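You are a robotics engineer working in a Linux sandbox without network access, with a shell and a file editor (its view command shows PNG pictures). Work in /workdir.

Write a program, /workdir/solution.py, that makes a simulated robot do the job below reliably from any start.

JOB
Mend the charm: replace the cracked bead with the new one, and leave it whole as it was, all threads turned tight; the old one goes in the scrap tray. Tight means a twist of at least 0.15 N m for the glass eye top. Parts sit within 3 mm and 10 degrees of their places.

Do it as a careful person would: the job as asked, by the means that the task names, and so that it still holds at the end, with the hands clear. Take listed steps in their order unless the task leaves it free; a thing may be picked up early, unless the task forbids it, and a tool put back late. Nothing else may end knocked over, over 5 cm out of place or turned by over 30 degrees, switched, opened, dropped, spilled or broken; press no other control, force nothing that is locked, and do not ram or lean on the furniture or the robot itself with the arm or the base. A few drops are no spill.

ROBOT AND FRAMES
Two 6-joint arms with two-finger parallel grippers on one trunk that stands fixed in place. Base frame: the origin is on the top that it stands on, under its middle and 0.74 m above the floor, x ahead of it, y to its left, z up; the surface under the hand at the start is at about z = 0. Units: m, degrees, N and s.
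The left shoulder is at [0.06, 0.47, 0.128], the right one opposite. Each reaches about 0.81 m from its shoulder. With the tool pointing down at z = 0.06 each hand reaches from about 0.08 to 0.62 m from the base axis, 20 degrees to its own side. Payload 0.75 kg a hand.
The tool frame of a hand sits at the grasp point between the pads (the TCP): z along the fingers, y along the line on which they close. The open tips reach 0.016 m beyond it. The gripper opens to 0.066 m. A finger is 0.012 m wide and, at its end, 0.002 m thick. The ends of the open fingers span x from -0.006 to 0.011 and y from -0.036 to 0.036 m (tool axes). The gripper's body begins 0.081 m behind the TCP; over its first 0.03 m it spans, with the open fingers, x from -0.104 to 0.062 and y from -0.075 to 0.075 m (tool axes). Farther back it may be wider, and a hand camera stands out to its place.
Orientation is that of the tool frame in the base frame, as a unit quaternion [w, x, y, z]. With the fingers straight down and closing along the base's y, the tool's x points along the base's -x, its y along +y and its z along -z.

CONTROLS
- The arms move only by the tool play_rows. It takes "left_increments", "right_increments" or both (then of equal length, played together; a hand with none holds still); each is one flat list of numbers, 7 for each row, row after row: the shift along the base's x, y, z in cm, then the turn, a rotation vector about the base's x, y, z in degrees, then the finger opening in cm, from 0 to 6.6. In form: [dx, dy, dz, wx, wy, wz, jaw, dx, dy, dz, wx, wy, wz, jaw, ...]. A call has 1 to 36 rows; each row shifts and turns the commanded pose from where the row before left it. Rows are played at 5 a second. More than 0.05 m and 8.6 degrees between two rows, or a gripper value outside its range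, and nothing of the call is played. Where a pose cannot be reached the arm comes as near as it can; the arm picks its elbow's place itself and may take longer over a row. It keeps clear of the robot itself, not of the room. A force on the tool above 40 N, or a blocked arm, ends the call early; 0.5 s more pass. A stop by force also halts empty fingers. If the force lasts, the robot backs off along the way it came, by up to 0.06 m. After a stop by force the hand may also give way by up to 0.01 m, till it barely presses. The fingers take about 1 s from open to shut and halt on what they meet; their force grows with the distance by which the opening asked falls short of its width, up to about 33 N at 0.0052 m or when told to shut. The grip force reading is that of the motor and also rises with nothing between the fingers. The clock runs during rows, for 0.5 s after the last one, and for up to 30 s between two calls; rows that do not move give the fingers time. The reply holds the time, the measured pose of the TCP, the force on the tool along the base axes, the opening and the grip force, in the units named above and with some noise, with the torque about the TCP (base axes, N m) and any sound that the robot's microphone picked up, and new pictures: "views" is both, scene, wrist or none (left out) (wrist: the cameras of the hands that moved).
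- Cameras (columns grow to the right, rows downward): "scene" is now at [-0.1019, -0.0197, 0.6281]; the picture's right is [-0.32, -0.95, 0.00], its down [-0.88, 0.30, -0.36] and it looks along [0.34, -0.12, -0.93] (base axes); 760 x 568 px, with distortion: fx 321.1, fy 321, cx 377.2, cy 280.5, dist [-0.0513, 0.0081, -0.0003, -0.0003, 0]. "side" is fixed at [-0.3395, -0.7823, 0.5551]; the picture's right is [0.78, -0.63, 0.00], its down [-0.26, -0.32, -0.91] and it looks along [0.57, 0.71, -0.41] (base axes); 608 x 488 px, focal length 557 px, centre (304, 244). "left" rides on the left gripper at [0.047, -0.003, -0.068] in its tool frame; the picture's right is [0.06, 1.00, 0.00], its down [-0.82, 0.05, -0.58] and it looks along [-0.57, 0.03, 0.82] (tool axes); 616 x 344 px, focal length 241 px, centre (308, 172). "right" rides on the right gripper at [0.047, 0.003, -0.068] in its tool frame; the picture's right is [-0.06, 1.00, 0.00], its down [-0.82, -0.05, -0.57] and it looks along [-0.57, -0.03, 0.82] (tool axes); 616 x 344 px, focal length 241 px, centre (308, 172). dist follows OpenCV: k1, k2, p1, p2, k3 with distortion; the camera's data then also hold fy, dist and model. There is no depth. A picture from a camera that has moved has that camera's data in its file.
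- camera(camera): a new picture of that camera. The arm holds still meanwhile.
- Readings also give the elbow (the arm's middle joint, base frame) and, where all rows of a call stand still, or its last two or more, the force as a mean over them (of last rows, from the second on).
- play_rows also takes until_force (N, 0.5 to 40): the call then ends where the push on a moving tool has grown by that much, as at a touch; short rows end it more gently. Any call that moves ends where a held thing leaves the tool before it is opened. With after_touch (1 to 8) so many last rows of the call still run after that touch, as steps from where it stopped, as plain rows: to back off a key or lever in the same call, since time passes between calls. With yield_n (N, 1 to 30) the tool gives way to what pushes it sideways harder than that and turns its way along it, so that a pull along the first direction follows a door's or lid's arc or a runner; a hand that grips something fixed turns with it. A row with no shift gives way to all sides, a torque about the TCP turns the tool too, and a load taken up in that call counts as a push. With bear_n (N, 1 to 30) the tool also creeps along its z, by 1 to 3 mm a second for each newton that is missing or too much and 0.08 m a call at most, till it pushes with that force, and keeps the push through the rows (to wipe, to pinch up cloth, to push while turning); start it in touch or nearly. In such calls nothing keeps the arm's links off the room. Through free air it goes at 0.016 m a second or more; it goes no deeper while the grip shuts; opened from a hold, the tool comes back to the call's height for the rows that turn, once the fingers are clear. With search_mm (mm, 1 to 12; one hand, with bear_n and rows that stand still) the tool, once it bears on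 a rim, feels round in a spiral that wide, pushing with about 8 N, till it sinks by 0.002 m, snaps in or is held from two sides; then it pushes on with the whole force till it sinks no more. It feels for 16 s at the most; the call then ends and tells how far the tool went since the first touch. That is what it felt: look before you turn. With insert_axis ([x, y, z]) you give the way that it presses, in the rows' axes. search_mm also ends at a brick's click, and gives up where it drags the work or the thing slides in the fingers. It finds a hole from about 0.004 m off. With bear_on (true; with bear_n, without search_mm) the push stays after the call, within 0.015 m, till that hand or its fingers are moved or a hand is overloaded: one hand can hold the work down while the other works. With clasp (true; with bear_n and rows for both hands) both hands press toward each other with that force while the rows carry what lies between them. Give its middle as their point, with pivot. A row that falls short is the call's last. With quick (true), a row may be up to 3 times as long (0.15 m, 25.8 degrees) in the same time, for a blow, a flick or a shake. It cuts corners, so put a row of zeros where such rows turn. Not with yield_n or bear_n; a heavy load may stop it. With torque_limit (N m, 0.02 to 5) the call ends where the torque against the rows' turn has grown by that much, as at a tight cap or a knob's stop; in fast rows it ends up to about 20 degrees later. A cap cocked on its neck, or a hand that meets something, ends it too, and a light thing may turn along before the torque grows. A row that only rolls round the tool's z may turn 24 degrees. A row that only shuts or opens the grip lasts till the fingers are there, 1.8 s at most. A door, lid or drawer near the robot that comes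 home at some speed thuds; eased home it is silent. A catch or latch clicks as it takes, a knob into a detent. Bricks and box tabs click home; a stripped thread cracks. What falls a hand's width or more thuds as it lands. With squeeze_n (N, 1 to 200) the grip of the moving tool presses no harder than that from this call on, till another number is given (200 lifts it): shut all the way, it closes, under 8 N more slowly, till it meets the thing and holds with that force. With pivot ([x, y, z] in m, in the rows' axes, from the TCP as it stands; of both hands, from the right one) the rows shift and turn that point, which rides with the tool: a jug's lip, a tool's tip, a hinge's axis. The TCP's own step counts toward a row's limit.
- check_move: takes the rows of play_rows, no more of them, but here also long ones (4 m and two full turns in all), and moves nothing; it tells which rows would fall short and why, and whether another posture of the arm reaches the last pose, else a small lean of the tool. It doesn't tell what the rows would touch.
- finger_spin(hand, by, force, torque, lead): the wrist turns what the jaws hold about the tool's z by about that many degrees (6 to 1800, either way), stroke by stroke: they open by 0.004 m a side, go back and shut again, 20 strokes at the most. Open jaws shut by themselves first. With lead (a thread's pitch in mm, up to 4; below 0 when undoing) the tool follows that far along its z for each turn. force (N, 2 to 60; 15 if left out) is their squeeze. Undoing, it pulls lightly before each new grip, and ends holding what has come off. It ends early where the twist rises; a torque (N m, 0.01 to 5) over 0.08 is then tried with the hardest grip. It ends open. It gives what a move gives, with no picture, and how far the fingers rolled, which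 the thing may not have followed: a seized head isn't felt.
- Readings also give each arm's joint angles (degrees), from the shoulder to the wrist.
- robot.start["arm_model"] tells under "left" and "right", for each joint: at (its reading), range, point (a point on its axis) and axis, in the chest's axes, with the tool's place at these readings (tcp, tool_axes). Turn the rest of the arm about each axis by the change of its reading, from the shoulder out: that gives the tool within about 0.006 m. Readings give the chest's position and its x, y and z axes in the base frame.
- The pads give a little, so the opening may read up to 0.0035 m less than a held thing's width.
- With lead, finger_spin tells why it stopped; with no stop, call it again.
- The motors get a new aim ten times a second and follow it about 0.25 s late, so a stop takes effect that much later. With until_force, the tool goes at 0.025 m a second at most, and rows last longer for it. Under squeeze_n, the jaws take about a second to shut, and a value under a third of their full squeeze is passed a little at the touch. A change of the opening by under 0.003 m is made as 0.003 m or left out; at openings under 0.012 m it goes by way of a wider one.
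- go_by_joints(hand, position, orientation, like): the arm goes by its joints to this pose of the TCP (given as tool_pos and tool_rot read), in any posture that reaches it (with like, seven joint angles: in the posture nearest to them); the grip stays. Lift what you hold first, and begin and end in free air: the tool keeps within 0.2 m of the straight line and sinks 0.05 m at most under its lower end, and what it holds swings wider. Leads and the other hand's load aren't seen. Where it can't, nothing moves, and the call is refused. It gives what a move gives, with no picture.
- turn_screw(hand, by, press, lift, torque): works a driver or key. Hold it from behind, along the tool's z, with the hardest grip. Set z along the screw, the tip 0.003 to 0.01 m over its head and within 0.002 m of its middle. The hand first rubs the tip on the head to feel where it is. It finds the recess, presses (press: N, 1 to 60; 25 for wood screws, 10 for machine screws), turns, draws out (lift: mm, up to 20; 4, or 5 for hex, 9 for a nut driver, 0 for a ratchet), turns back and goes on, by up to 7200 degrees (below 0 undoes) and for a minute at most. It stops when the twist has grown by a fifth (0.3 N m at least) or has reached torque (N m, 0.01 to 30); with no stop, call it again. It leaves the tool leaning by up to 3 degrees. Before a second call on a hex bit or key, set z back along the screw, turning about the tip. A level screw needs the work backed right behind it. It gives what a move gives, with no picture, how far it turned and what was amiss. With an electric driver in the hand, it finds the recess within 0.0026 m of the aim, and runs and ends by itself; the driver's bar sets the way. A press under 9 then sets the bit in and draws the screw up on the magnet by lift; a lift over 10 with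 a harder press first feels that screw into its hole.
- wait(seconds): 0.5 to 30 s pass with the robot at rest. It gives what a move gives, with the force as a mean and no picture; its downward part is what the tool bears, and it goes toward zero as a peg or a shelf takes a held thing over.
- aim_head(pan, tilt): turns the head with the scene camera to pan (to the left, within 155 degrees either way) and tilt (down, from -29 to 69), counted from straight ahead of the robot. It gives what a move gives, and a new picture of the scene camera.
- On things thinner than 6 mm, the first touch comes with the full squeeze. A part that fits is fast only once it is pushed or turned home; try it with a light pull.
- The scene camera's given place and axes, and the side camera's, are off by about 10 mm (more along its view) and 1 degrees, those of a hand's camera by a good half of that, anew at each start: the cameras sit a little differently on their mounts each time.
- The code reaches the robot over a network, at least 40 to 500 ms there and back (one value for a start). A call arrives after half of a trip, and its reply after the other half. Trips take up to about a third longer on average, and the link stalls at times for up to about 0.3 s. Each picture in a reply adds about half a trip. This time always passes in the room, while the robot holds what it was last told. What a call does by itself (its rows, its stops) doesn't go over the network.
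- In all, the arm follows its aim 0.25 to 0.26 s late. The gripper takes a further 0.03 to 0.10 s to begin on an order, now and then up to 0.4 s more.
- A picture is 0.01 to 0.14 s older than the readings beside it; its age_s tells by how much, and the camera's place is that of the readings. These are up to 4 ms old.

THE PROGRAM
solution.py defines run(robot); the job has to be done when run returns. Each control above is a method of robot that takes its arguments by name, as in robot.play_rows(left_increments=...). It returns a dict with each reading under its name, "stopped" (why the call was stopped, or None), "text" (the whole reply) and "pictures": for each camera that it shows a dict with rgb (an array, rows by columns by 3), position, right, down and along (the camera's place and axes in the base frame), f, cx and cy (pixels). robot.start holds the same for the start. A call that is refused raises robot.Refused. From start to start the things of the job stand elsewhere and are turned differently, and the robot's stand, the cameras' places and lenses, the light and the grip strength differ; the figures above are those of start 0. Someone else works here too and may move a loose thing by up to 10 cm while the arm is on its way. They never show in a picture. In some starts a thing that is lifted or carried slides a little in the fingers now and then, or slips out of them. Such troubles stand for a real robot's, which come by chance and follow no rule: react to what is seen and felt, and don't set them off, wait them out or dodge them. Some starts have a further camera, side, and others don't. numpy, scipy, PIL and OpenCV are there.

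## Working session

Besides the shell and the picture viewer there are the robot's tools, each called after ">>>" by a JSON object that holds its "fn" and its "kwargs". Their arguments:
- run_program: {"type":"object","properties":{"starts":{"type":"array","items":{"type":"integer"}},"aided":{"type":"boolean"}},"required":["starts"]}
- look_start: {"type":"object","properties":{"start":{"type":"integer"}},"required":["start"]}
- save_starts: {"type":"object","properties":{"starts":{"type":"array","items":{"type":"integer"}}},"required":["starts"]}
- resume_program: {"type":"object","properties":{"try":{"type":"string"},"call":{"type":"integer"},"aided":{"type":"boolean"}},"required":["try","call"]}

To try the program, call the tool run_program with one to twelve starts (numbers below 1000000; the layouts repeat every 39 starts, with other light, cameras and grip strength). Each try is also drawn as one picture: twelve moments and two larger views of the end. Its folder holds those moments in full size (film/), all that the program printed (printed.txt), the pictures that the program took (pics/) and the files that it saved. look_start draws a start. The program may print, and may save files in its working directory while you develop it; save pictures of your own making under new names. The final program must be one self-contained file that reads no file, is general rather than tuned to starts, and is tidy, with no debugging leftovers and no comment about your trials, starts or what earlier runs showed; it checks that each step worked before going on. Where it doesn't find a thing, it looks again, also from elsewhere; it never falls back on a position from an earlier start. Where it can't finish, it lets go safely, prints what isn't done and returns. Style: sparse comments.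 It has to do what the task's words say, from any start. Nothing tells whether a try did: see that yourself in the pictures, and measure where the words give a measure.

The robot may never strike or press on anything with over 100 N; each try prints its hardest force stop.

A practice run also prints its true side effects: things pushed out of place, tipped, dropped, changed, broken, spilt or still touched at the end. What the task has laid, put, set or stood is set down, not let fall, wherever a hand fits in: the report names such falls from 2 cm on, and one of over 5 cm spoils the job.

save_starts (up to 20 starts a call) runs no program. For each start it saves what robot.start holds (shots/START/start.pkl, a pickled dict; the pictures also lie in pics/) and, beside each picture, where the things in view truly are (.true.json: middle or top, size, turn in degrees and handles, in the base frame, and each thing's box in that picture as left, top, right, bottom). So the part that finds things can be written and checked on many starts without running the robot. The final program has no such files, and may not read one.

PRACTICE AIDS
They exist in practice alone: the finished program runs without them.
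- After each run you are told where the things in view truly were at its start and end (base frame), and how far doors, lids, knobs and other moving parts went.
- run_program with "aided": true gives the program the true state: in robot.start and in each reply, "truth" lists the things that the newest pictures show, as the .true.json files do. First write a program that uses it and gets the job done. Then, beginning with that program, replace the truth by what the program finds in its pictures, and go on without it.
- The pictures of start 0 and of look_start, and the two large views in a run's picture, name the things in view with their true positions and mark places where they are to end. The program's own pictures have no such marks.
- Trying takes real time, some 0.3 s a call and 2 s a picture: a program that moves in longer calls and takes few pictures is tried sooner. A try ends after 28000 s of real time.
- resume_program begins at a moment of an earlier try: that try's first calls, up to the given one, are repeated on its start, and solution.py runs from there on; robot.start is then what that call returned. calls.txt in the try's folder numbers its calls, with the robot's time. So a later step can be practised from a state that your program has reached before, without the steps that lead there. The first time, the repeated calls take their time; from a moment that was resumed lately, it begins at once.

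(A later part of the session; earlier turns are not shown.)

```bash
cd /workdir && sed -n 1,520p solution.py
```

```text
"""Mends the glass eye charm: swaps the cracked bead for the new one."""
import cv2
import numpy as np
from scipy.optimize import least_squares
from scipy.sparse.csgraph import dijkstra
from scipy.spatial import ConvexHull
from scipy.spatial.transform import Rotation

MM = 0.001
DEG = np.pi / 180
UP = np.array([0.0, 0.0, 1.0])
OPEN = 0.066


class Trouble(Exception):
    """A step did not work out; it may be tried again."""


# ---------------------------------------------------------------- geometry

def norm(v):
    return np.linalg.norm(v, axis=-1)


def unit(v):
    return v / np.maximum(norm(v), 1e-12)[..., None]


def turn(vector):
    return Rotation.from_rotvec(vector).as_matrix()


def turn_vector(matrix):
    return Rotation.from_matrix(matrix).as_rotvec()


def turn_y(angle):
    return turn(np.multiply.outer(angle, [0.0, 1.0, 0.0]))


def turn_z(angle):
    return turn(np.multiply.outer(angle, UP))


def angle_between(a, b):
    return np.arccos(np.clip(np.sum(unit(a) * unit(b), -1), -1, 1))


def align(a, b):
    """The shortest rotation that takes direction a to direction b."""
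    return turn(unit(np.cross(a, b)) * angle_between(a, b)[..., None])


def heading(angle):
    return np.stack([np.cos(angle), np.sin(angle), 0 * angle], -1)


def downward(yaw, lean=0.0, toward=None):
    """Tool pointing down, its camera looking along yaw, its tips leant toward a heading."""
    toward = yaw if toward is None else toward
    axis = heading(np.asarray(toward, float) - np.pi / 2)
    return turn(axis * np.asarray(lean, float)[..., None]) @ turn_z(yaw) @ np.diag([-1.0, 1.0, -1.0])


class Pose:
    def __init__(self, p, R=None):
        self.p = np.array(p, float)
        self.R = np.eye(3) if R is None else np.array(R, float)

    def __matmul__(self, other):
        return Pose(self.p + self.R @ other.p, self.R @ other.R)

    def __call__(self, points):
        return np.asarray(points) @ self.R.T + self.p

    def inverse(self):
        return Pose(-self.p @ self.R, self.R.T)

    def shifted(self, shift):
        return Pose(self.p + shift, self.R)

    @property
    def axis(self):
        return self.R[:, 2]


# ---------------------------------------------------------------- arms

class Arm:
    """One arm. Joint angles are in radians, and mirrored for the left arm."""

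    LOW = np.array([-30, -98, 27, -130, 14, -170]) * DEG
    HIGH = np.array([170, 66, 168, 130, 121, 170]) * DEG
    PLAY = np.array([0.14, 0.68, 0.32, 0.2, 0.3, 0.18]) * DEG
    STIFFNESS = np.array([265, 227])

    def __init__(self, robot, side):
        self.robot, self.side = robot, side
        model = robot.start["arm_model"][side]
        points = np.array(model["point"]) + [0, 0, robot.start["chest position"][2]]
        self.hand = np.sign(model["axis"][0][2])
        self.low, self.high = self.LOW.copy(), self.HIGH.copy()
        if self.hand < 0:
            self.low[0], self.high[0] = -self.HIGH[0], -self.LOW[0]
        self.shoulder = points[1]
        upper = points[3] - points[1]
        wrist_to_tcp = np.array(model["tcp"]) - model["point"][5]
        self.lengths = norm(upper), norm(points[5] - points[3]), norm(wrist_to_tcp)
        forward = heading(model["at"][0] * DEG * self.hand)
        self.crook = np.arctan2(upper @ forward, upper[2]) - model["at"][1] * DEG
        self.offset = np.zeros(6)
        self.bias = np.zeros(6)
        self.take(robot.start)
        self.command, self.aim = self.read.copy(), self.read.copy()
        self.rows_played, self.stopped = np.inf, ""
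        self.way = np.zeros(6)
        self.jaw = self.gape = OPEN
        self.held = self.hold = self.taken = None
        self.regrip = False
        self.home = Pose([0.28, self.shoulder[1], 0.33], downward(0.0))
        picture = robot.start["pictures"][side]
        axes = np.array([picture["right"], picture["down"], picture["along"]]).T
        camera = Pose(picture["position"], Rotation.from_matrix(axes).as_matrix())
        self.camera = self.pose.inverse() @ camera

    def links(self, q):
        """Elbow, wrist, TCP and tool axes for one or many postures."""
        q = np.moveaxis(q, -1, 0)
        forward = heading(q[0])
        joints, place = [], self.shoulder
        for length, slope in zip(self.lengths, (q[1] + self.crook, q[1] + q[2])):
            place = place + length * (forward * np.sin(slope)[..., None] + UP * np.cos(slope)[..., None])
            joints.append(place)
        R = turn_z(q[0]) @ turn_y(q[1] + q[2]) @ turn_z(q[3]) @ turn_y(q[4]) @ turn_z(q[5])
        return joints[0], joints[1], place + self.lengths[2] * R[..., 2], R

    def forward(self, q):
        return Pose(*self.links(q)[2:])

    def solve(self, p, R):
        """Postures for one or many tool poses; out of reach, the arm is stretched."""
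        a, b, c = self.lengths
        x, y, z = np.moveaxis(p - c * R[..., 2] - self.shoulder, -1, 0)
        waist = (np.arctan2(y, x) * self.hand + np.pi / 2) % (2 * np.pi) - np.pi / 2
        waist = waist * self.hand
        bend = np.arccos(np.clip((x * x + y * y + z * z - a * a - b * b) / (2 * a * b), -1, 1))
        upper = np.arctan2(np.hypot(x, y), z) - np.arctan2(b * np.sin(bend), a + b * np.cos(bend))
        W = np.swapaxes(turn_z(waist) @ turn_y(upper + bend), -1, -2) @ R
        return np.stack([waist, upper - self.crook, bend + self.crook,
                         np.arctan2(W[..., 1, 2], W[..., 0, 2]),
                         np.arccos(np.clip(W[..., 2, 2], -1, 1)),
                         np.arctan2(W[..., 2, 1], -W[..., 2, 0])], -1)

    def slack(self, q):
        """How far the postures are from the nearest joint limit."""
        return np.minimum(q - self.low, self.high - q).min(-1)

    def bearing(self, p):
        return np.arctan2(p[..., 1] - self.shoulder[1], p[..., 0] - self.shoulder[0])

    def distance(self, p):
        return norm((p - self.shoulder)[..., :2])

    def take(self, reply):
        w, x, y, z = reply[self.side + "_tool_rot"]
        R = Rotation.from_quat([x, y, z, w]).as_matrix()
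        self.read = self.solve(np.array(reply[self.side + "_tool_pos"]), R)
        self.opening = reply[self.side + "_opening"]
        self.force = np.array(reply[self.side + "_contact_force"])
        self.reply = reply

    @property
    def q(self):
        return self.read + self.offset

    @property
    def pose(self):
        return self.forward(self.q)

    def rows(self, commands):
        _, _, p, R = self.links(np.vstack([self.command, commands]))
        turns = turn_vector(R[1:] @ np.swapaxes(R[:-1], 1, 2)) / DEG
        rows = np.c_[np.diff(p, axis=0) * 100, turns, np.full(len(turns), self.jaw * 100)]
        return {self.side + "_increments": rows.ravel().tolist()}

    def reaches(self, pose):
        """Whether the hand can come to a pose, from behind, without meeting the robot's own body."""
        before, end = self.solve(np.array([pose.p - 0.05 * pose.axis, pose.p]), pose.R) - self.offset
        waists = np.array([self.command[0], before[0]])
        drawn_in = self.solve(self.shoulder + 0.25 * heading(waists) + 0.17 * UP, downward(waists))
        stops = [self.command, *drawn_in, before]
        path = np.vstack([np.linspace(a, b, 6)[1:] for a, b in zip(stops, stops[1:])] + [end])
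        try:
            short = self.robot.check_move(**self.rows(path))["text"].split("(")[0]
        except self.robot.Refused:
            return True
        return str(len(path) - 1) not in short and str(len(path)) not in short

    def cheapest(self, p, R, cost):
        """The cheapest of these tool poses that can be taken, and its cost."""
        for k in np.argsort(cost)[:25]:
            if np.isfinite(cost[k]) and self.reaches(Pose(p[k], R[k])):
                return Pose(p[k], R[k]), cost[k]
        return None, np.inf

    def play(self, commands, **options):
        """Plays joint commands as rows; False if they were cut short."""
        for first in range(0, len(commands), 36):
            part = commands[first:first + 36]
            self.take(self.robot.play_rows(**self.rows(part), **options))
            self.command = part[-1].copy()
            self.rows_played += len(part)
            self.stopped = self.reply["stopped"] or "out of reach" * ("out of reach" in self.reply["text"])
            if self.stopped:
                self.command, self.aim, self.rows_played = self.read - self.bias, self.read.copy(), np.inf
                self.way[:] = 0
                if self.held:
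                    self.take(self.robot.wait(seconds=1.5))
            self.check_grip()
            if self.stopped:
                return False
        return True

    def take_hold(self, part, pose):
        self.held, self.hold, self.taken, self.regrip = part, self.pose.inverse() @ pose, self.pose.R, False
        part.where = "hand"

    def check_grip(self):
        if self.held and self.opening < 0.005:
            part, self.held = self.held, None
            part.lose(self.pose.p)
            part.retakes = 0 if part.flat else 3
            raise Trouble(f"the {part.name} has slipped out of the fingers")

    def get_in_step(self):
        """Rows are relative, so now and then, in free air, the commanded pose is set to a known one."""
        if self.rows_played > 300:
            pose = self.forward(self.command)
            x, y, z, w = Rotation.from_matrix(pose.R).as_quat()
            self.take(self.robot.go_by_joints(hand=self.side, position=pose.p.tolist(), orientation=[w, x, y, z],
                                              like=self.reply[self.side + "_joint angles"]))
            self.rows_played = self.bias[0] = 0
            self.check_grip()

    def follow(self, path, onward=False, **options):
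        """Follows true postures, leading each joint by its friction; onward, it continues the last path."""
        at, command, commands = self.aim if onward else self.read.copy(), self.command.copy(), []
        moved = np.zeros(6, bool)
        for q in np.atleast_2d(path) - self.offset:
            step = np.abs(q - at) > 0.07 * DEG
            self.way[step] = np.sign(q - at)[step]
            at[step] = q[step]
            command[step] = (q - self.bias + self.way * self.PLAY)[step]
            moved |= step
            commands.append(command.copy())
        self.aim = at
        done = self.play(np.array(commands), **options)
        if done and not onward:
            self.bias[moved] += 0.7 * (self.read - at)[moved]
        return done

    def line(self, start, end, step=0.01):
        """Postures along the straight way between two tool poses."""
        twist = turn_vector(end.R @ start.R.T)
        count = int(max(norm(end.p - start.p) / step, norm(twist) / (5 * DEG))) + 1
        t = np.arange(1, count + 1)[:, None] / count
        return self.solve(start.p + t * (end.p - start.p), turn(t * twist) @ start.R)

    def slide(self, end, step=0.01, **options):
        path = self.line(self.pose, end, step)
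        if self.slack(path).min() < -4 * DEG or np.abs(np.diff(path, axis=0, prepend=[self.q])).max() > 0.6:
            raise Trouble("the way is out of reach")
        return self.follow(path, **options)

    def withdraw(self, shift):
        """Shifts the hand as far as the arm can."""
        path = self.line(self.pose, self.pose.shifted(shift), 5 * MM)
        able = np.logical_and.accumulate(self.slack(path) > min(self.slack(self.q), 0) - 1 * DEG)
        if able.any():
            self.follow(path[able])

    def sweep(self, q):
        """Moves all joints evenly to a posture."""
        _, _, p, R = self.links(np.linspace(self.q, q, 21))
        turns = norm(turn_vector(R[1:] @ np.swapaxes(R[:-1], 1, 2)))
        count = int(20 * max(norm(np.diff(p, axis=0)).max() / 0.03, turns.max() / (6.5 * DEG))) + 1
        return self.follow(np.linspace(self.q, q, count + 1)[1:])

    def arrive(self, end):
        """Comes to a pose and looks. Each joint runs as it does on the way down, so that friction acts alike."""
        q, below = self.solve(np.array([end.p, end.p - 0.01 * UP]), end.R)
        before = q - np.where(below < q - 1e-4, -0.5, 0.5) * DEG
        self.aim = self.read.copy()
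        self.follow([*self.line(self.pose, self.forward(before)), before, (before + q) / 2, q], onward=True)
        view = self.look()
        self.bias += 0.7 * (self.read - self.aim)
        return view

    def lower(self, height, free, step=2 * MM, force=5):
        """Goes on straight down, by steps from the free height on; False where it meets something."""
        last = self.forward(self.aim + self.offset)
        start, end = (Pose(np.r_[last.p[:2], min(z, last.p[2])], last.R) for z in (free, height))
        if free < last.p[2] and not self.follow(self.line(last, start, 5 * MM), onward=True):
            return False
        least = self.force[2]
        for q in self.line(start, end, step):
            if not self.follow(q, onward=True) or self.force[2] > max(least, -1) + force:
                return False
            least = min(least, self.force[2])
        return True

    def settle(self, end, within=0.5 * MM, tries=5):
        for _ in range(tries):
            miss = (end.p - self.pose.p) * [1, 1, 0.4]
            if norm(miss) < within and norm(turn_vector(end.R.T @ self.pose.R)) < 1 * DEG:
                break
            self.slide(end)

    def bear(self, force):
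        """Presses straight down from where the hand stands; 0 takes the load off."""
        elbow, _, tcp, _ = self.links(self.read)
        levers = (tcp - [self.shoulder, elbow]) @ heading(self.read[0])
        command = self.command.copy()
        command[1:3] = (self.read - self.bias + self.PLAY * np.sign(force))[1:3] + force * levers / self.STIFFNESS
        self.play(np.linspace(self.command, command, 3)[1:])

    def roll_to(self, angle, step=23 * DEG, **options):
        count = int(abs(angle - self.q[5]) / step) + 1
        path = np.tile(self.command, (count, 1))
        path[:, 5] = np.linspace(self.command[5], angle - self.offset[5], count + 1)[1:]
        return self.play(path, **options)

    def set_jaw(self, width, **options):
        self.jaw = min(width, OPEN)
        self.gape = self.jaw or self.gape
        self.play(self.command[None], **options)

    def picture(self):
        """Takes a picture, with the waist's motor eased so that it does not creep."""
        self.play(np.r_[self.read[0], self.command[1:]][None], views="wrist")
        return self.reply["pictures"][self.side]

    def look(self):
        picture = self.picture()
        return self.view(picture, self.q, self.opening)

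    def view(self, picture, q, opening):
        view = Overview(picture, self.forward(q) @ self.camera)
        view.tool = self.forward(q)
        for side in (-1, 1):
            for piece in FINGER:
                view.cover(view.tool((piece + [0, opening / 2, 0]) * [1, side, 1]))
        return view


# ---------------------------------------------------------------- shapes

def lathe(profile):
    """Points of a turned body; the profile is (height, radius) in mm."""
    ring = heading(np.arange(72) * 5 * DEG)
    return np.vstack([radius * ring + height * UP for height, radius in profile]) * MM


def ball(radius, height):
    angles = np.linspace(-1, 1, 19) * np.arcsin(height / 2 / radius)
    return lathe(zip(radius * np.sin(angles), radius * np.cos(angles)))


def drum(radius, height, bevel):
    half = height / 2
    return lathe([(-half, radius - bevel), (bevel - half, radius), (half - bevel, radius), (half, radius - bevel)])


def circle(radius, z=0.0):
    return heading(np.arange(12) * 30 * DEG) * radius + z * UP


def raised(pieces, height):
    return [(colour, points + height * UP) for colour, points in pieces]


# Convex pieces of a finger at y > 0, with the jaws shut.
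TIP = np.array([[12.2, 8.24, 0], [9.4, 0, 15.8], [-1.0, 0, 15.8], [-9.9, 2.35, -10]]) * MM
FINGER = [np.array(piece) * MM for piece in (
    [[9.4, 0, 15.8], [-1, 0, 15.8], [12.2, 8.5, 0], [15, 19, -16], [14.5, 2.5, -16], [-12, 2.8, -16], [-10, 19, -16]],
    [[15, 19, -16], [14.5, 2.5, -16], [-12, 2.8, -16], [22, 50, -40], [22, 5, -50], [-24, 5, -50], [-20, 50, -50]])]

BASE = [("foot", lathe([(0, 43), (2, 45), (14, 45), (18.5, 39)])),
        ("brass", lathe([(18.5, 15.8), (20.5, 15.8), (28, 9)])),
        ("violet", ball(17.1, 31) + 43.3 * MM * UP),
        ("brass", drum(11, 12, 2.2) + 65 * MM * UP)]
ROD_RADIUS, ROD_TOP = 2.5, 147
MOUTH = 13.3 * MM
# The spacer's wall has the table's shade, so its caps and its bore are looked for too.
SPACER_DETAILS = [(colour, lathe(profile) * [1, 1, side]) for side in (1, -1) for colour, profile in (
    ("bore", [(4.6, 3.1), (6.1, 0)]), ("white", [(3.6, 12), (6, 9.6)]))] + [("wall", drum(12, 12, 2.4) * [1, 1, 0.99])]
BORES = [("print", lathe([(side * 12.4, 3.0)])) for side in (1, -1)]
EYES = [("print", lathe([(side * height, radius)])[:, [0, 2, 1]]) for side in (1, -1)
        for height, radius in ((6.5, 4.57), (6.33, 9.15), (6.2, 13.7))]


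class Part:
    """A loose part. Its frame sits where it is gripped, z along its bore."""

    def __init__(self, name, pieces, seat, width, below, above, depth):
        self.name, self.pieces, self.colour = name, pieces, pieces[-1][0]
        self.seat, self.width, self.below, self.above = seat * MM, width * MM, below * MM, above * MM
        self.round, self.flat, self.pale = (self.colour == colour for colour in ("teal", "blue", "white"))
        details = {"white": SPACER_DETAILS, "orange": BORES + pieces, "blue": EYES + pieces}
        self.details = details.get(self.colour, pieces)
        self.grip = np.array([0 if self.flat else 3, 0, depth]) * MM
        self.gape = self.width + 0.018
        self.points = np.vstack([points[::3] for _, points in pieces])
        self.where, self.pose, self.last = "rod", None, None
        # A bead that has slipped is taken up and set down again, wherever it has landed; so many tries are left.
        self.retakes = 0

    def lose(self, near):
        self.where, self.pose, self.last = "table", None, near

    def standing(self, place, yaw=0.0):
        return Pose(np.r_[place[:2], self.below], turn_z(yaw))

    def resting(self, place):
        """The upright and the other poses in which it can have come to rest."""
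        yaws = np.arange(0, 360, 20) * DEG
        upright = [self.standing(place, yaw) for yaw in yaws[:9 if self.flat else 1]]
        lying = [Pose(np.r_[place[:2], 0.012], turn_z(yaw) @ turn([90 * DEG, 0, 0]))
                 for yaw in yaws[:18 if self.flat else 9]]
        return upright, [] if self.round else upright + lying

    def extent(self, R, direction):
        """How far the part, turned so, reaches from its middle along a direction."""
        return (np.einsum("...i,...ij->...j", direction, R) @ self.points.T).max(-1)


def make_parts():
    bead = [("teal", ball(16.05, 29))]
    spacer = [("white", drum(12, 12, 2.4))]
    carnelian = [("orange", lathe([(z, 12 - 3.5 * abs(z / 13) ** 2.6) for z in np.linspace(-13, 13, 9)]))]
    top = [("brass", lathe([(-37, 8.9), (-25, 8.9)])), ("brass", lathe([(-25, 8.9), (-20, 4.6)])),
           ("blue", drum(22, 11.8, 2.7)[:, [0, 2, 1]])]
    return (Part("cracked bead", bead, 85.4, 32, 14.5, 14.5, 8), Part("new bead", bead, 85.4, 32, 14.5, 14.5, 8),
            Part("white spacer", spacer, 106, 24, 6, 6, 12.5), Part("carnelian bead", carnelian, 125, 24, 13, 13, 12),
            Part("glass eye top", top, 175, 44, 37, 22, 8))


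# ---------------------------------------------------------------- pictures

class View:
    """A picture with the pose of its camera."""

    def __init__(self, picture, pose=None):
        axes = np.array([picture["right"], picture["down"], picture["along"]]).T
        self.pose = pose or Pose(picture["position"], axes)
        self.image = picture["rgb"].astype(np.float32)
        self.focal = np.array([picture["f"], picture.get("fy", picture["f"])])
        self.centre = np.array([picture["cx"], picture["cy"]]) - 0.5
        self.bulge = picture.get("dist", [0, 0])[:2]
        self.hidden = np.zeros(self.image.shape[:2], np.uint8)
        self._colours = None

    def project(self, points):
        local = (points - self.pose.p) @ self.pose.R
        flat = local[..., :2] / np.maximum(local[..., 2:], 0.005)
        r2 = np.minimum(np.sum(flat ** 2, -1, keepdims=True), 3)
        return flat * (1 + self.bulge[0] * r2 + self.bulge[1] * r2 ** 2) * self.focal + self.centre

    def ray(self, pixels):
        seen = flat = (np.asarray(pixels, float) - self.centre) / self.focal
        for _ in range(8):
            r2 = np.sum(flat ** 2, -1, keepdims=True)
            flat = seen / (1 + self.bulge[0] * r2 + self.bulge[1] * r2 ** 2)
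        return unit(np.concatenate([flat, np.ones_like(flat[..., :1])], -1) @ self.pose.R.T)

    def at_height(self, pixels, height):
        ray = self.ray(pixels)
        return self.pose.p + ray * ((height - self.pose.p[2]) / np.minimum(ray[..., 2:], -0.01))

    def in_front(self, points):
        """The part of a convex body that lies before the camera."""
        depth = (points - self.pose.p) @ self.pose.axis - 0.01
        if depth.min() > 0:
            return points
        points, depth = points[::len(points) // 60 + 1], depth[::len(points) // 60 + 1]
        a, b = np.nonzero((depth[:, None] > 0) & (depth <= 0))
        share = (depth[a] / (depth[a] - depth[b]))[:, None]
        return np.vstack([points[depth > 0], points[a] + share * (points[b] - points[a])])

    def paint(self, mask, points, value=1, rim=0):
        points = self.in_front(points)
        if not len(points):
            return
        hull = np.round(cv2.convexHull(self.project(points).astype(np.float32)) * 8).astype(np.int32)
        cv2.fillConvexPoly(mask, hull, value, shift=3)
        if rim:
            cv2.polylines(mask, [hull], True, value, 2 * rim + 1, shift=3)

    def hides(self, points, place):
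        """Whether a convex body stands between the camera and a place."""
        planes = ConvexHull(points[::len(points) // 200 * 2 + 1]).equations
        sight = np.linspace(self.pose.p, place + 0.03 * unit(self.pose.p - place), 60)
        return np.any((sight @ planes[:, :3].T + planes[:, 3]).max(1) < 0)

    def cover(self, points, spare=None):
        """Leaves a body out of the picture, except where a spared one is in front of it."""
        mask = np.zeros_like(self.hidden)
        self.paint(mask, points, rim=3)
        if spare is not None and mask.any() and not self.hides(points, spare.mean(0)):
            self.paint(mask, spare, 0)
        self.hidden |= mask

    def inside(self, pixels, border=3):
        return np.all((pixels >= border) & (pixels < np.array(self.hidden.shape[::-1]) - border - 1), -1)

    def sample(self, layer, pixels):
        pixels = np.asarray(pixels, np.float32)
        return cv2.remap(layer, pixels[..., 0], pixels[..., 1], cv2.INTER_LINEAR, borderMode=cv2.BORDER_REPLICATE)

    @property
```

```bash
cd /workdir && sed -n 520,1030p solution.py
```

```text
    @property
    def colours(self):
        if self._colours is None:
            self._colours = sort_colours(self.image)
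        return self._colours

    def edges(self, pixels, normals, reach):
        """Distance along each normal to the clearest edge, and its contrast."""
        steps = np.arange(-reach - 1.5, reach + 1.51, 0.5)
        lines = pixels[:, None] + steps[:, None] * normals[:, None]
        along = normals[:, None, ::-1] * [-1, 1]
        shades = sum(self.sample(self.image, lines + k * along) for k in (-1, 0, 1)) / 3
        slope, steps = norm(shades[:, 2:] - shades[:, :-2]), steps[1:-1]
        best = (slope * np.exp(-0.5 * (steps / reach) ** 2))[:, 2:-2].argmax(1) + 2
        near = np.take_along_axis(slope, best[:, None] + np.arange(-2, 3), 1)
        weight = np.maximum(near - 0.4 * near[:, 2:3], 0) + 1e-6
        return steps[best] + weight @ np.arange(-1, 1.1, 0.5) / weight.sum(1), near[:, 2]

    def outline(self, points, spacing):
        """Points on a convex body's outline, with their outward normals in the picture."""
        pixels = self.project(points)
        order = cv2.convexHull(pixels.astype(np.float32), returnPoints=False)[:, 0]
        after = np.roll(order, -1)
        sides = pixels[after] - pixels[order]
        ends = np.r_[0, np.cumsum(norm(sides))]
        marks = np.arange(0, ends[-1], max(min(spacing, ends[-1] / 24), ends[-1] / 300))
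        k = np.searchsorted(ends, marks, "right") - 1
        share = ((marks - ends[k]) / norm(sides)[k])[:, None]
        normals = unit(sides[k])[:, ::-1] * [1, -1]
        return points[order[k]] * (1 - share) + points[after[k]] * share, normals

    def front_to_back(self, pieces, pose):
        """The pieces in their order of sight; a print counts where it faces the camera."""
        eye = pose.inverse()(self.pose.p)
        gaps = [abs(np.clip(eye[2], points[:, 2].min(), points[:, 2].max()) - eye[2]) if colour != "print"
                else -1 if angle_between(eye - points.mean(0), points.mean(0)) < 75 * DEG else np.inf
                for colour, points in pieces]
        return [(pieces[i][0], pose(pieces[i][1])) for i in np.argsort(gaps, kind="stable") if gaps[i] < np.inf]

    def contour(self, pieces, pose):
        """The visible outline of a stack of convex pieces."""
        hidden, found = self.hidden.copy(), []
        for colour, points in self.front_to_back(pieces, pose):
            spots, normals = self.outline(points, 3)
            pixels = self.project(spots)
            seen = self.inside(pixels) & (colour != "unknown")
            seen[seen] = hidden[tuple(np.round(pixels[seen]).astype(int).T[::-1])] == 0
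            found.append(np.c_[spots, normals][seen])
            self.paint(hidden, points, rim=1)
        found = np.vstack(found)
        return found[:, :3], found[:, 3:]

    def regions(self, pieces, pose):
        """The visible area of each colour of the body, and the whole of it."""
        labels = np.zeros_like(self.hidden)
        names = sorted({colour for colour, _ in pieces})
        for colour, points in self.front_to_back(pieces, pose)[::-1]:
            self.paint(labels, points, names.index(colour) + 1)
        return {name: (labels == k + 1) & (self.hidden == 0) for k, name in enumerate(names)}, labels > 0

    def likeness(self, pieces, pose):
        """For each visible colour of the body, the share of its area that has that colour."""
        regions, _ = self.regions(pieces, pose)
        return {name: float(self.colours[name][area].mean()) for name, area in regions.items()
                if name in self.colours and area.sum() > 25}

    def evidence(self, part, pose):
        """How clearly the part stands out from what is round it, from 0 to 1."""
        regions, whole = self.regions(part.details, pose)
        area = regions[part.colour]
        around = (cv2.dilate(whole.astype(np.uint8), np.ones((11, 11))) > whole) & (self.hidden == 0)
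        if area.sum() < 25 or not around.any():
            return 0.0
        contrast = self.colours[part.colour][area].mean() - self.colours[part.colour][around].mean()
        if part.pale and regions["bore"].sum() > 5:
            light = self.image.max(2)
            return 0.5 * contrast + 0.5 * ramp(np.median(light[regions["bore"]]) / np.median(light[area]), 0.85, 0.6)
        if part.flat:
            ferrule = self.colours["brass"][regions["brass"]]
            brass = ramp(ferrule.mean(), 0.1, 0.5) if len(ferrule) > 25 else 0.5
            return min(2 * contrast * (1 + brass), 0.6 + 0.4 * brass)
        return contrast

    def shift_onto(self, pieces, pose, reach):
        """Shifts the body across the picture to where its colours are."""
        regions, whole = self.regions(pieces, pose)
        if not whole.any():
            return pose
        x, y, w, h = cv2.boundingRect(cv2.dilate(whole.astype(np.uint8), np.ones((11, 11))))
        score = np.zeros((2 * reach + 1, 2 * reach + 1))
        for name, area in regions.items():
            if name in self.colours and area.sum() > 10:
                area = area.astype(np.float32)
                pattern = (area - cv2.dilate(area, np.ones((9, 9))) * ~whole) / np.sqrt(area.sum())
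                field = np.pad(self.colours[name], reach)[y:y + h + 2 * reach, x:x + w + 2 * reach]
                score += cv2.matchTemplate(field, pattern[y:y + h, x:x + w].astype(np.float32), cv2.TM_CCORR)
        score -= 0.02 * np.abs(score).max() * norm(np.moveaxis(np.indices(score.shape), 0, -1) / reach - 1) + 1e-9
        shift = np.array(np.unravel_index(score.argmax(), score.shape))[::-1] - reach
        middle = pose(np.mean([points.mean(0) for _, points in pieces], 0))
        depth = (middle - self.pose.p) @ self.pose.axis
        return pose.shifted(self.pose.R[:, :2] @ (shift / self.focal) * depth)

    def fit(self, pieces, pose, spread=(0.01, 0.01, 0.01, 0.1, 0.1, 1e-4), reaches=(6, 4, 3, 2, 2), prior=None):
        """Fits the body's outline to the picture's edges. Gives the pose and the share that fits.

        spread is how far the pose may be from prior: shifts along the base's axes, turns about its own."""
        prior, share = prior or pose, 0.0
        for reach in reaches:
            spots, normals = self.contour(pieces, pose)
            if len(spots) < 12:
                return pose, 0.0
            misses, contrast = self.edges(self.project(spots), normals, reach)
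            local = self.pose.inverse()(spots)
            pull = np.c_[normals, -np.sum(normals * local[:, :2], 1) / local[:, 2]]
            pull = pull * self.focal[0] / local[:, 2:] @ self.pose.R.T
            slope = np.c_[pull, np.cross(spots - pose.p, pull) @ pose.R]
            stiffness = 1 / np.square(spread)
            back = np.r_[prior.p - pose.p, turn_vector(pose.R.T @ prior.R)]
            step = np.zeros(6)
            for k in range(6):
                scale = 0.2 * reach * (2 if k < 2 else 1)
                weight = np.clip(contrast / 25, 0, 1) / (1 + ((misses - slope @ step) / scale) ** 2)
                step = np.linalg.solve(slope.T * weight @ slope + np.diag(stiffness),
                                       slope.T @ (weight * misses) + stiffness * back)
            pose = Pose(pose.p + step[:3], pose.R @ turn(step[3:]))
            share = np.mean((np.abs(misses - slope @ step) < 0.8) & (contrast > 8))
        return pose, share

    def best_fit(self, pieces, poses, reach, spread):
        """Fits the body from each of several poses and gives the best result."""
        fits = [self.fit(pieces, self.shift_onto(pieces, pose, reach) if reach else pose, spread) for pose in poses]
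        return max(fits, key=lambda fit: fit[1])

    def spots(self, part, height):
        """Where at this height there are patches like the part, the likeliest first."""
        layer, light, found, places = self.colours[part.colour], self.image.max(2), [], []
        kernel = np.ones((7, 7) if part.flat else (3, 3))
        for level in (0.2, 0.4, 0.6, 0.8):
            mask = cv2.morphologyEx((layer > level).astype(np.uint8), cv2.MORPH_CLOSE, kernel)
            _, _, stats, middles = cv2.connectedComponentsWithStats(mask * (self.hidden == 0))
            spots = self.at_height(middles[1:], height)
            radius = part.width / 2 * self.focal[0] / np.maximum((spots - self.pose.p) @ self.pose.axis, 0.005)
            area = np.pi * radius ** 2 * (0.35 if part.flat else 1)
            odd = np.abs(np.log(stats[1:, 4] / area)) + np.abs(np.log(stats[1:, 2:4].max(1) / (2 * radius)))
            for k in np.flatnonzero(odd < 1.8):
                core, inner, outer = (middles[k + 1] + circle(far * radius[k])[None, :, :2]
                                      for far in (0.15, 0.55, 1.6))
                doubt = odd[k] + 2 * (self.sample(layer, outer).mean() - self.sample(layer, inner).mean())
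                doubt -= self.sample(self.colours["table"], outer).mean()
                if part.pale:
                    bore = self.sample(light, core).min() / (np.median(self.sample(light, inner)) + 1)
                    doubt += 2 * ramp(bore, 0.7, 0.9)
                found.append((doubt, spots[k]))
        for doubt, spot in sorted(found, key=lambda item: item[0]):
            if doubt < 0.3 and all(norm(spot - place) > part.width / 2 for place in places):
                places.append(spot)
        return places

    def bore(self, centre):
        """The direction from a teal bead's centre to the mouth of its bore, if that shows."""
        across = np.mgrid[-0.94:0.95:0.02, -0.94:0.95:0.02].reshape(2, -1).T
        across = across[norm(across) < 0.94]
        ways = np.c_[across, np.sqrt(1 - norm(across) ** 2)] @ align(UP, unit(self.pose.p - centre)).T
        axes = np.swapaxes(align(UP, ways), 1, 2)
        inner, outer = (self.project(centre + circle(radius * MM, MOUTH) @ axes) for radius in (2.5, 3.8))
        green = np.log(self.image[..., 1] + 10)
        drops = np.minimum(self.sample(green, outer) - self.sample(green, inner), 0.6)
        drops *= self.sample(self.hidden, inner) == 0
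        score = np.sort(drops, 1)[:, :9].mean(1)
        if score.max() < 0.3:
            return None
        near = angle_between(ways, ways[score.argmax()]) < 8 * DEG
        return unit((np.maximum(score - 0.7 * score.max(), 0) * near) @ ways)

    def cracks(self, centre):
        """The share of a teal bead's face that dark lines take up."""
        face, bore = np.zeros_like(self.hidden), self.bore(centre)
        self.paint(face, ball(14, 27.9) + centre)
        if bore is not None:
            self.paint(face, circle(0.006, MOUTH) @ align(UP, bore).T + centre, 0)
        face = (face > 0) & (self.hidden == 0)
        green = self.image[..., 1].astype(np.uint8)
        dark = green < 0.6 * cv2.medianBlur(green, int(np.sqrt(face.sum()) / 12) * 4 + 7)
        return dark[face].sum() / max(face.sum(), 1)


def ramp(value, low, high):
    return np.clip((value - low) / (high - low), 0, 1).astype(np.float32)


def sort_colours(image):
    """Maps, from 0 to 1, of where each colour is. The pale ones are told by comparison with the table."""
    smooth = cv2.GaussianBlur(image, (0, 0), 0.8) / 255
    hue, tint, light = np.moveaxis(cv2.cvtColor(smooth, cv2.COLOR_RGB2HSV), -1, 0)

    def band(middle, width, least):
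        return ((np.abs((hue - middle + 180) % 360 - 180) < width) & (tint > least) & (light > 0.1)).astype(np.float32)

    beige = (band(45, 22, 0.07) > 0) & (tint < 0.42) & (light > 0.3)
    relative = smooth / np.median(smooth[beige] if beige.sum() > 500 else smooth.reshape(-1, 3), 0) + 0.02
    red, green, blue = np.moveaxis(relative, -1, 0)
    pale = ramp(red, 0.55, 0.7) * (tint < 0.3)
    return {"violet": band(285, 28, 0.28), "teal": band(170, 24, 0.25), "blue": band(230, 18, 0.45),
            "orange": band(14, 12, 0.58) * ramp(green / blue, 1.06, 1.16), "brass": band(40, 12, 0.55),
            "red": ramp(red / green, 1.4, 1.7),
            "foot": ramp(red, 0.7, 0.55) * (tint < 0.4) * (light > 0.12), "dark": ramp(red, 0.62, 0.45),
            "paper": ramp(blue / red, 1.03, 1.1) * pale, "white": ramp(blue / red, 1.02, 1.22) * pale,
            "wood": ramp((red - blue) + 0.5 * (red - 1), 0.05, 0.2) * ramp(green, 0.85, 0.95),
            "table": ((np.abs(red - blue) < 0.14) & (red > 0.65)).astype(np.float32)}


def fit_camera(camera, picture, opening):
    """Corrects a hand camera's pose in the tool from the edges of the open fingertips."""
    corners = np.array([(TIP + [0, opening / 2, 0]) * [1, side, 1] for side in (-1, 1)])
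    spots, ahead = [], []
    for corner, side in zip(corners, (-1, 1)):
        for k, count in enumerate((14, 8, 18)):
            line = np.linspace(corner[k], corner[k + 1], count + 4)[2:-2]
            spots.append(line)
            ahead.append(line + side * (corner[k + 1] - corner[k]) * 0.01)
    spots, ahead = np.vstack(spots), np.vstack(ahead)

    def moved(x):
        view.pose = Pose(camera.p + x[:3], turn(x[3:]) @ camera.R)
        pixels = view.project(spots)
        return pixels, unit(view.project(ahead) - pixels)[:, ::-1] * [-1, 1]

    view = View(picture)
    grey = cv2.GaussianBlur(view.image.max(2), (0, 0), 1.2)
    shifts = np.mgrid[-40:41, -40:41].reshape(2, -1).T[:, None]
    best = (-1, None)
    for nearer in np.arange(-20, 21, 2.5) * MM:
        pixels, normals = moved(np.r_[camera.axis * nearer, 0, 0, 0])
        outer, inner = (view.sample(grey, pixels + shifts + k * normals) for k in (2.5, -2.5))
        score = np.clip((outer - inner) / (outer + inner + 20), -0.3, 0.3).mean(1)
        depth = view.pose.inverse()(spots)[:, 2].mean()
        if score.max() > best[0]:
            across = camera.R[:, :2] @ (shifts[score.argmax(), 0] / view.focal) * depth
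            best = score.max(), view.pose.p - camera.p - across
    x = np.r_[best[1], 0, 0, 0]
    for reach in (4, 2, 2):
        pixels, normals = moved(x)
        found = pixels + normals * view.edges(pixels, normals, reach)[0][:, None]

        def misfit(x):
            return np.r_[np.sum((moved(x)[0] - found) * normals, 1) / 0.3, x[:3] / 0.01, x[3:] / 0.003]

        x = least_squares(misfit, x, loss="cauchy", x_scale=0.003).x
    share = np.mean(np.abs(misfit(x)[:-6]) < 2.5)
    return view.pose, share


# ---------------------------------------------------------------- the room

def post(place, radius, height):
    ring = heading(np.arange(8) * 45 * DEG) * radius * 1.06 + place * [1, 1, 0]
    return np.vstack([ring, ring + height * UP])


def block(length, width, height):
    return np.array([[x * length / 2, y * width / 2, z * height] for x in (-1, 1) for y in (-1, 1) for z in (0, 1)])


TRAY = block(0.12, 0.10, 0.026)
WALLS = [wall * [side, side, 1] for side in (1, -1)
         for wall in (block(0.004, 0.10, 0.026) + [0.058, 0, 0], block(0.12, 0.004, 0.026) + [0, 0.048, 0])]
BOARD = block(0.19, 0.124, 0.012)
PEGS = [block(0.005, 0.005, 0.021) + [x, y, 0] for x in (-0.064, 0, 0.064) for y in (-0.032, 0.032)]
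LEAFLET = np.array([[x * 0.21, y, z] for x in (-1, 1) for y, z in ((-0.0965, 0), (0, 0.265), (0.0965, 0))])
PRINTED = LEAFLET * [1, 0.85, 0.85] + 0.04 * UP

# Balls (x, y, z, radius) that fill a finger and mark its edges, and that fill the rest of the hand.
FINGER_BALLS = np.array([[4, 2, 11, 5], [3, 5, 0, 9], [2, 12, -20, 15], [0, 22, -50, 25]]
                        + [[x, y, z, 0] for z in (4, -3, -10, -16) for x in (0.3 * z - 6, 12 - 0.18 * z)
                           for y in (1, 9 - 0.6 * z)]) * MM
HAND_BALLS = np.array([[x, y, -109, 29] for x in (-22, 32) for y in (-50, 0, 50)]
                      + [[-78, 0, -107, 28], [52, 0, -76, 22], [0, 0, -150, 45], [0, 0, -200, 45]]) * MM


class Room:
    """The things to keep clear of, and ways between them."""

    def __init__(self, arms):
        self.solids = {"table": np.array([[0.0, 0.0, 1.0, 0.0]])}
        origin = np.zeros(3)
        self.put("mast foot", post(origin, 0.052, 0.09))
        self.put("mast", np.vstack([post(origin, 0.03, 0) + end for end in ([0, 0, 0.07], [-0.17, 0, 0.62])]))
        for arm in arms:
            self.put(arm.side + " plate", post(arm.shoulder, 0.105, 0.02))
            self.put(arm.side + " tail", block(0.14, 0.11, 0.08) + arm.shoulder * [1, 1, 0] - [0.14, 0, 0])
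            self.put(arm.side + " shoulder", post(arm.shoulder, 0.075, 0.16))

    def put(self, name, points):
        self.solids[name] = np.unique(ConvexHull(points).equations.round(6), axis=0)

    def remove(self, name):
        self.solids.pop(name, None)

    def gap(self, points, skip=()):
        """The distance of points from the solids whose names don't begin with one of skip."""
        return np.min([(points @ planes[:, :3].T + planes[:, 3]).max(-1)
                       for name, planes in self.solids.items() if not name.startswith(tuple(skip))], 0)

    def clearance(self, arm, q, skip=(), opening=None, load=True):
        """The least distance of hand, forearm and load from the room, for each posture."""
        finger = FINGER_BALLS + [0, (opening or max(arm.opening, 0.01)) / 2, 0, 0]
        balls = [HAND_BALLS, finger, finger * [1, -1, 1, 1]]
        if arm.held and load:
            balls += [np.r_[arm.hold(z * UP), arm.held.width / 2][None] for z in (0, 0.012 - arm.held.below)]
        balls = np.vstack(balls)
        elbow, wrist, tcp, R = arm.links(np.atleast_2d(q))
        hand = self.gap(tcp[:, None] + balls[:, :3] @ np.swapaxes(R, 1, 2), skip) - balls[:, 3]
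        forearm = self.gap(np.linspace(wrist, elbow, 5)[1:4], (arm.side + " shoulder", *skip)) - 0.04
        return np.minimum(hand.min(1), forearm.min(0))

    def route(self, arm, goal, margin):
        """Postures to pass on the way to the goal with this much room to spare, or None."""
        nodes = [arm.q, goal]
        for q in nodes[:2]:
            pose = arm.forward(q)
            bearing, distance = arm.bearing(pose.p), arm.distance(pose.p)
            ways = UP, -pose.axis, UP - 0.4 * heading(bearing)
            nodes += [arm.solve(pose.p + way * far, pose.R) for way in ways for far in (0.03, 0.07, 0.14)]
            nearer = max(distance - 0.06, 0.22)
            for radius, height in [(nearer, 0.2), (nearer, 0.28), (0.3, 0.2), (0.25, 0.33), (0.4, 0.33)]:
                place = arm.shoulder * [1, 1, 0] + radius * heading(bearing) + height * UP
                nodes.append(np.r_[arm.solve(place, downward(bearing))[:5], q[5]])
        nodes = np.array(nodes)
        gaps = self.clearance(arm, nodes)
        gaps[:2] -= 0.002 if margin > 0.01 else 0.005
        usable = (gaps > min(margin, *gaps[:2])) & (arm.slack(nodes) > 0)
        usable[:2] = True
        nodes = nodes[usable]
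        costs = norm((nodes[:, None] - nodes) * [0.5, 0.5, 0.3, 0.2, 0.2, 0.02]) + 0.05
        checked = set()
        while True:
            lengths, before = dijkstra(costs, indices=0, return_predecessors=True)
            if not np.isfinite(lengths[1]):
                return None
            path = [1]
            while path[0]:
                path.insert(0, before[path[0]])
            legs = [leg for leg in zip(path, path[1:]) if leg not in checked]
            if not legs:
                return nodes[path[1:]]
            for a, b in legs:
                checked.add((a, b))
                way = np.linspace(nodes[a], nodes[b], 40)
                tcp = arm.links(way)[2]
                ends = [gaps[k] + 0.1 * norm(tcp - tcp[-k]) for k in (0, 1) if k in (a, b)]
                if np.any(self.clearance(arm, way) < np.min([np.full(40, margin), *ends], 0)):
                    costs[a, b] = 0

    def travel(self, arm, goal):
        routes = (self.route(arm, arm.solve(goal.p, goal.R), margin) for margin in (0.02, 0.012, 0.005))
        route = next((route for route in routes if route is not None), None)
        if route is None:
            raise Trouble("there is no free way")
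        for q in route:
            if not arm.sweep(q):
                raise Trouble("the arm was stopped on its way")
            arm.get_in_step()


# ---------------------------------------------------------------- calibration

def stack(parts):
    """The pieces of the charm with these parts on its rod."""
    pieces, height = list(BASE), 0.071
    for part in parts:
        pieces += raised(part.pieces, part.seat)
        height = part.seat + part.above
    if height < ROD_TOP * MM:
        pieces.append(("brass", lathe([(height / MM, ROD_RADIUS), (ROD_TOP, ROD_RADIUS)])))
    else:
        pieces[-1] = ("unknown", ball(24.5, 48) + (parts[-1].seat + 2 * MM) * UP)
    return pieces


def fit_joints(arm, mount, sights, guess, doubt):
    """Finds joint offsets and the camera's tilt that make all sights show one upright charm."""
    tips, middle = np.array([0.004, 0, 0.01]), 0.09 * UP
    reads = np.array([read for read, _ in sights])
    points = np.array([seen(middle) for _, seen in sights])
    axes = np.array([seen.axis for _, seen in sights])

    def camera(x):
        return Pose(tips, turn(x[6:9])) @ Pose(-tips) @ mount

    def misfit(x):
        _, _, p, R = arm.links(reads + x[:6])
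        places = p + np.einsum("kij,kj->ki", R, camera(x)(points)) - np.r_[x[9:], 0] - middle
        leans = R @ camera(x).R @ axes[..., None]
        return np.r_[places.ravel() / (0.8 * MM), leans[:, :2].ravel() / (0.4 * DEG),
                     x[:6] / (2 * DEG), x[6:9] / (0.6 * DEG), (x[9:] - guess[:2]) / doubt]

    x = least_squares(misfit, np.r_[arm.offset, np.zeros(3), guess[:2]], loss="soft_l1", x_scale=0.01).x
    arm.offset, arm.camera = x[:6], camera(x)
    return np.r_[x[9:], 0], np.abs(misfit(x)[:5 * len(sights)]).max()


def calibrate(arm, shots, pieces, guess, doubt):
    """Calibrates an arm from pictures of the charm. Gives the charm's place, or None."""
    brightest = dict(shots[0][0], rgb=np.max([picture["rgb"] for picture, _, _ in shots], 0))
    mount, share = fit_camera(arm.camera, brightest, shots[0][2])
    if share < 0.6:
        mount = arm.camera
    arm.camera, place = mount, guess
    for reach in (40, 6):
        sights = []
        for picture, read, opening in shots:
            view = arm.view(picture, read + arm.offset, opening)
            pose, share = view.fit(pieces, view.shift_onto(pieces, Pose(place), reach), reaches=(8, 6, 4, 3, 2, 2))
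            if share > 0.55:
                sights.append((read, view.pose.inverse() @ pose))
        place, worst = fit_joints(arm, mount, sights, guess, doubt) if len(sights) >= 3 else (guess, np.inf)
    if worst < 8:
        return place
    arm.offset, arm.camera = np.zeros(6), mount
    return None


# ---------------------------------------------------------------- finding the large things

def grid(xs, ys, z=0.0):
    return np.array([[x, y, z] for x in xs for y in ys])


def rim(length, width, z, count=7):
    """Points round a rectangle."""
    steps = np.linspace(-0.45, 0.45, count)
    return np.vstack([grid(steps * length, [-width / 2, width / 2], z),
                      grid([-length / 2, length / 2], steps * width, z)])


class Overview(View):
    """A picture in which the things on the table are sought."""

    def search(self, pattern, places, yaws, step, least=1.0, near=None):
        """The pose on the table at which the pattern (layer, points, weight) fits best, and its score.

        least is the share of the points that should be in sight; near is a place to prefer."""
        poses = np.array([[*place[:2], yaw] for place in places for yaw in yaws])
        yaw_step = np.ptp(yaws) / len(yaws)
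        around = np.mgrid[-1:2, -1:2, -1:2].reshape(3, -1).T * [step, step, yaw_step]
        for level in range(5):
            scores = 0 if near is None else -2 * norm((poses - near)[:, :2])
            axes = np.swapaxes(turn_z(poses[:, 2]), 1, 2)
            for name, points, weight in pattern:
                pixels = self.project(points @ axes + poses[:, None] * [1, 1, 0])
                layer = cv2.GaussianBlur(self.colours[name], (0, 0), max(150 * step / 2 ** level, 0.7))
                column, row = np.moveaxis(np.clip(pixels + 0.5, 0, np.array(layer.shape[::-1]) - 1).astype(int), -1, 0)
                seen = self.inside(pixels) & (self.hidden[row, column] == 0)
                count = np.maximum(seen.sum(1), least * len(points))
                scores = scores + weight * np.sum(layer[row, column] * seen, 1) / count
            best = poses[np.argsort(-scores)[:30]]
            poses = np.unique((best[:, None] + around / 2 ** (level + 1)).reshape(-1, 3).round(6), axis=0)
        return Pose(best[0] * [1, 1, 0], turn_z(best[0, 2])), scores.max()

    def work_area(self, step):
        return grid(np.arange(-0.2, 0.42, step), np.arange(-0.42, 0.43, step))

    def leaflet(self):
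        def face(points):
            up = points[:, 1] / 0.282 + 0.5
            return np.c_[points[:, 0], 0.0965 * (up - 1), 0.265 * up]

        middle = face(grid(np.linspace(-0.17, 0.17, 5), [-0.1, -0.02, 0.06]))
        self.colours["print"] = cv2.dilate(np.maximum(self.colours["violet"], self.colours["teal"]), np.ones((41, 41)))
        pattern = [("paper", face(rim(0.404, 0.266, 0)), 1), ("paper", face(rim(0.44, 0.302, 0)), -1),
                   ("paper", middle, 0.5), ("print", middle, 0.6),
                   ("dark", face(circle(0.03) + [0.15, -0.08, 0]), 0.3)]
        places = grid(np.arange(-0.6, 0.62, 0.03), np.arange(-0.45, 0.46, 0.03))
        return self.search(pattern, places[norm(places) > 0.25], np.arange(-180, 180, 12) * DEG, 0.03, 0.7)

    def slab(self, colour, corners, near=None):
        length, width, height = np.ptp(corners, axis=0)
        pattern = [(colour, rim(length - 0.012, width - 0.012, height), 1),
                   (colour, rim(length + 0.02, width + 0.02, height), -1)]
        return self.search(pattern, self.work_area(0.02), np.arange(0, 180, 15) * DEG, 0.02, 0.4, near)

    def charm(self, parts):
        pattern = [("dark", circle(0.035, 0.017), 1), ("dark", circle(0.056, 0.008), -0.7)]
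        for colour, height in [("violet", 0.043)] + [(part.colour, part.seat) for part in parts]:
            if colour != "white":
                self.colours[colour + " near"] = cv2.dilate(self.colours[colour], np.ones((9, 9)))
                pattern.append((colour + " near", height * UP[None], 0.4))
        places = self.work_area(0.01)
        in_sight = self.sample(self.hidden, self.project(places)[None])[0] == 0
        pose, score = self.search(pattern, places[in_sight], [0.0], 0.01)
        return pose, score / sum(weight for _, _, weight in pattern if weight > 0)

    def marbling(self, place):
        """The veins round the charm's foot, degree by degree; zero where they are hidden."""
        rings = np.arange(21, 36)[:, None, None] * heading(np.arange(360) * DEG) + 18.5 * UP
        pixels = self.project(place + rings * MM)
        shade = self.sample(np.log(cv2.GaussianBlur(self.image.mean(2), (0, 0), 1) + 5), pixels)
        shade[~self.inside(pixels) | (self.sample(self.hidden, pixels) > 0)] = np.nan
        veins = np.nan_to_num(np.tanh(10 * (2 * shade - np.roll(shade, 8, 1) - np.roll(shade, -8, 1))))
        return veins / (np.linalg.norm(veins) + 1e-6)

    def bare(self, places, radius):
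        """Whether the table is plain and empty round each place."""
        smooth = cv2.GaussianBlur(self.image, (0, 0), 1.1)
        plain = np.abs(smooth - cv2.GaussianBlur(smooth, (0, 0), 4)).max(2) < 0.04 * smooth.max(2)
        room = cv2.distanceTransform((plain * self.colours["table"]).astype(np.uint8), cv2.DIST_L2, 5)
        pixels = self.project(places)
        needed = radius * self.focal[0] / ((places - self.pose.p) @ self.pose.axis)
        return self.inside(pixels) & (self.sample(room, pixels[None])[0] > needed)
```

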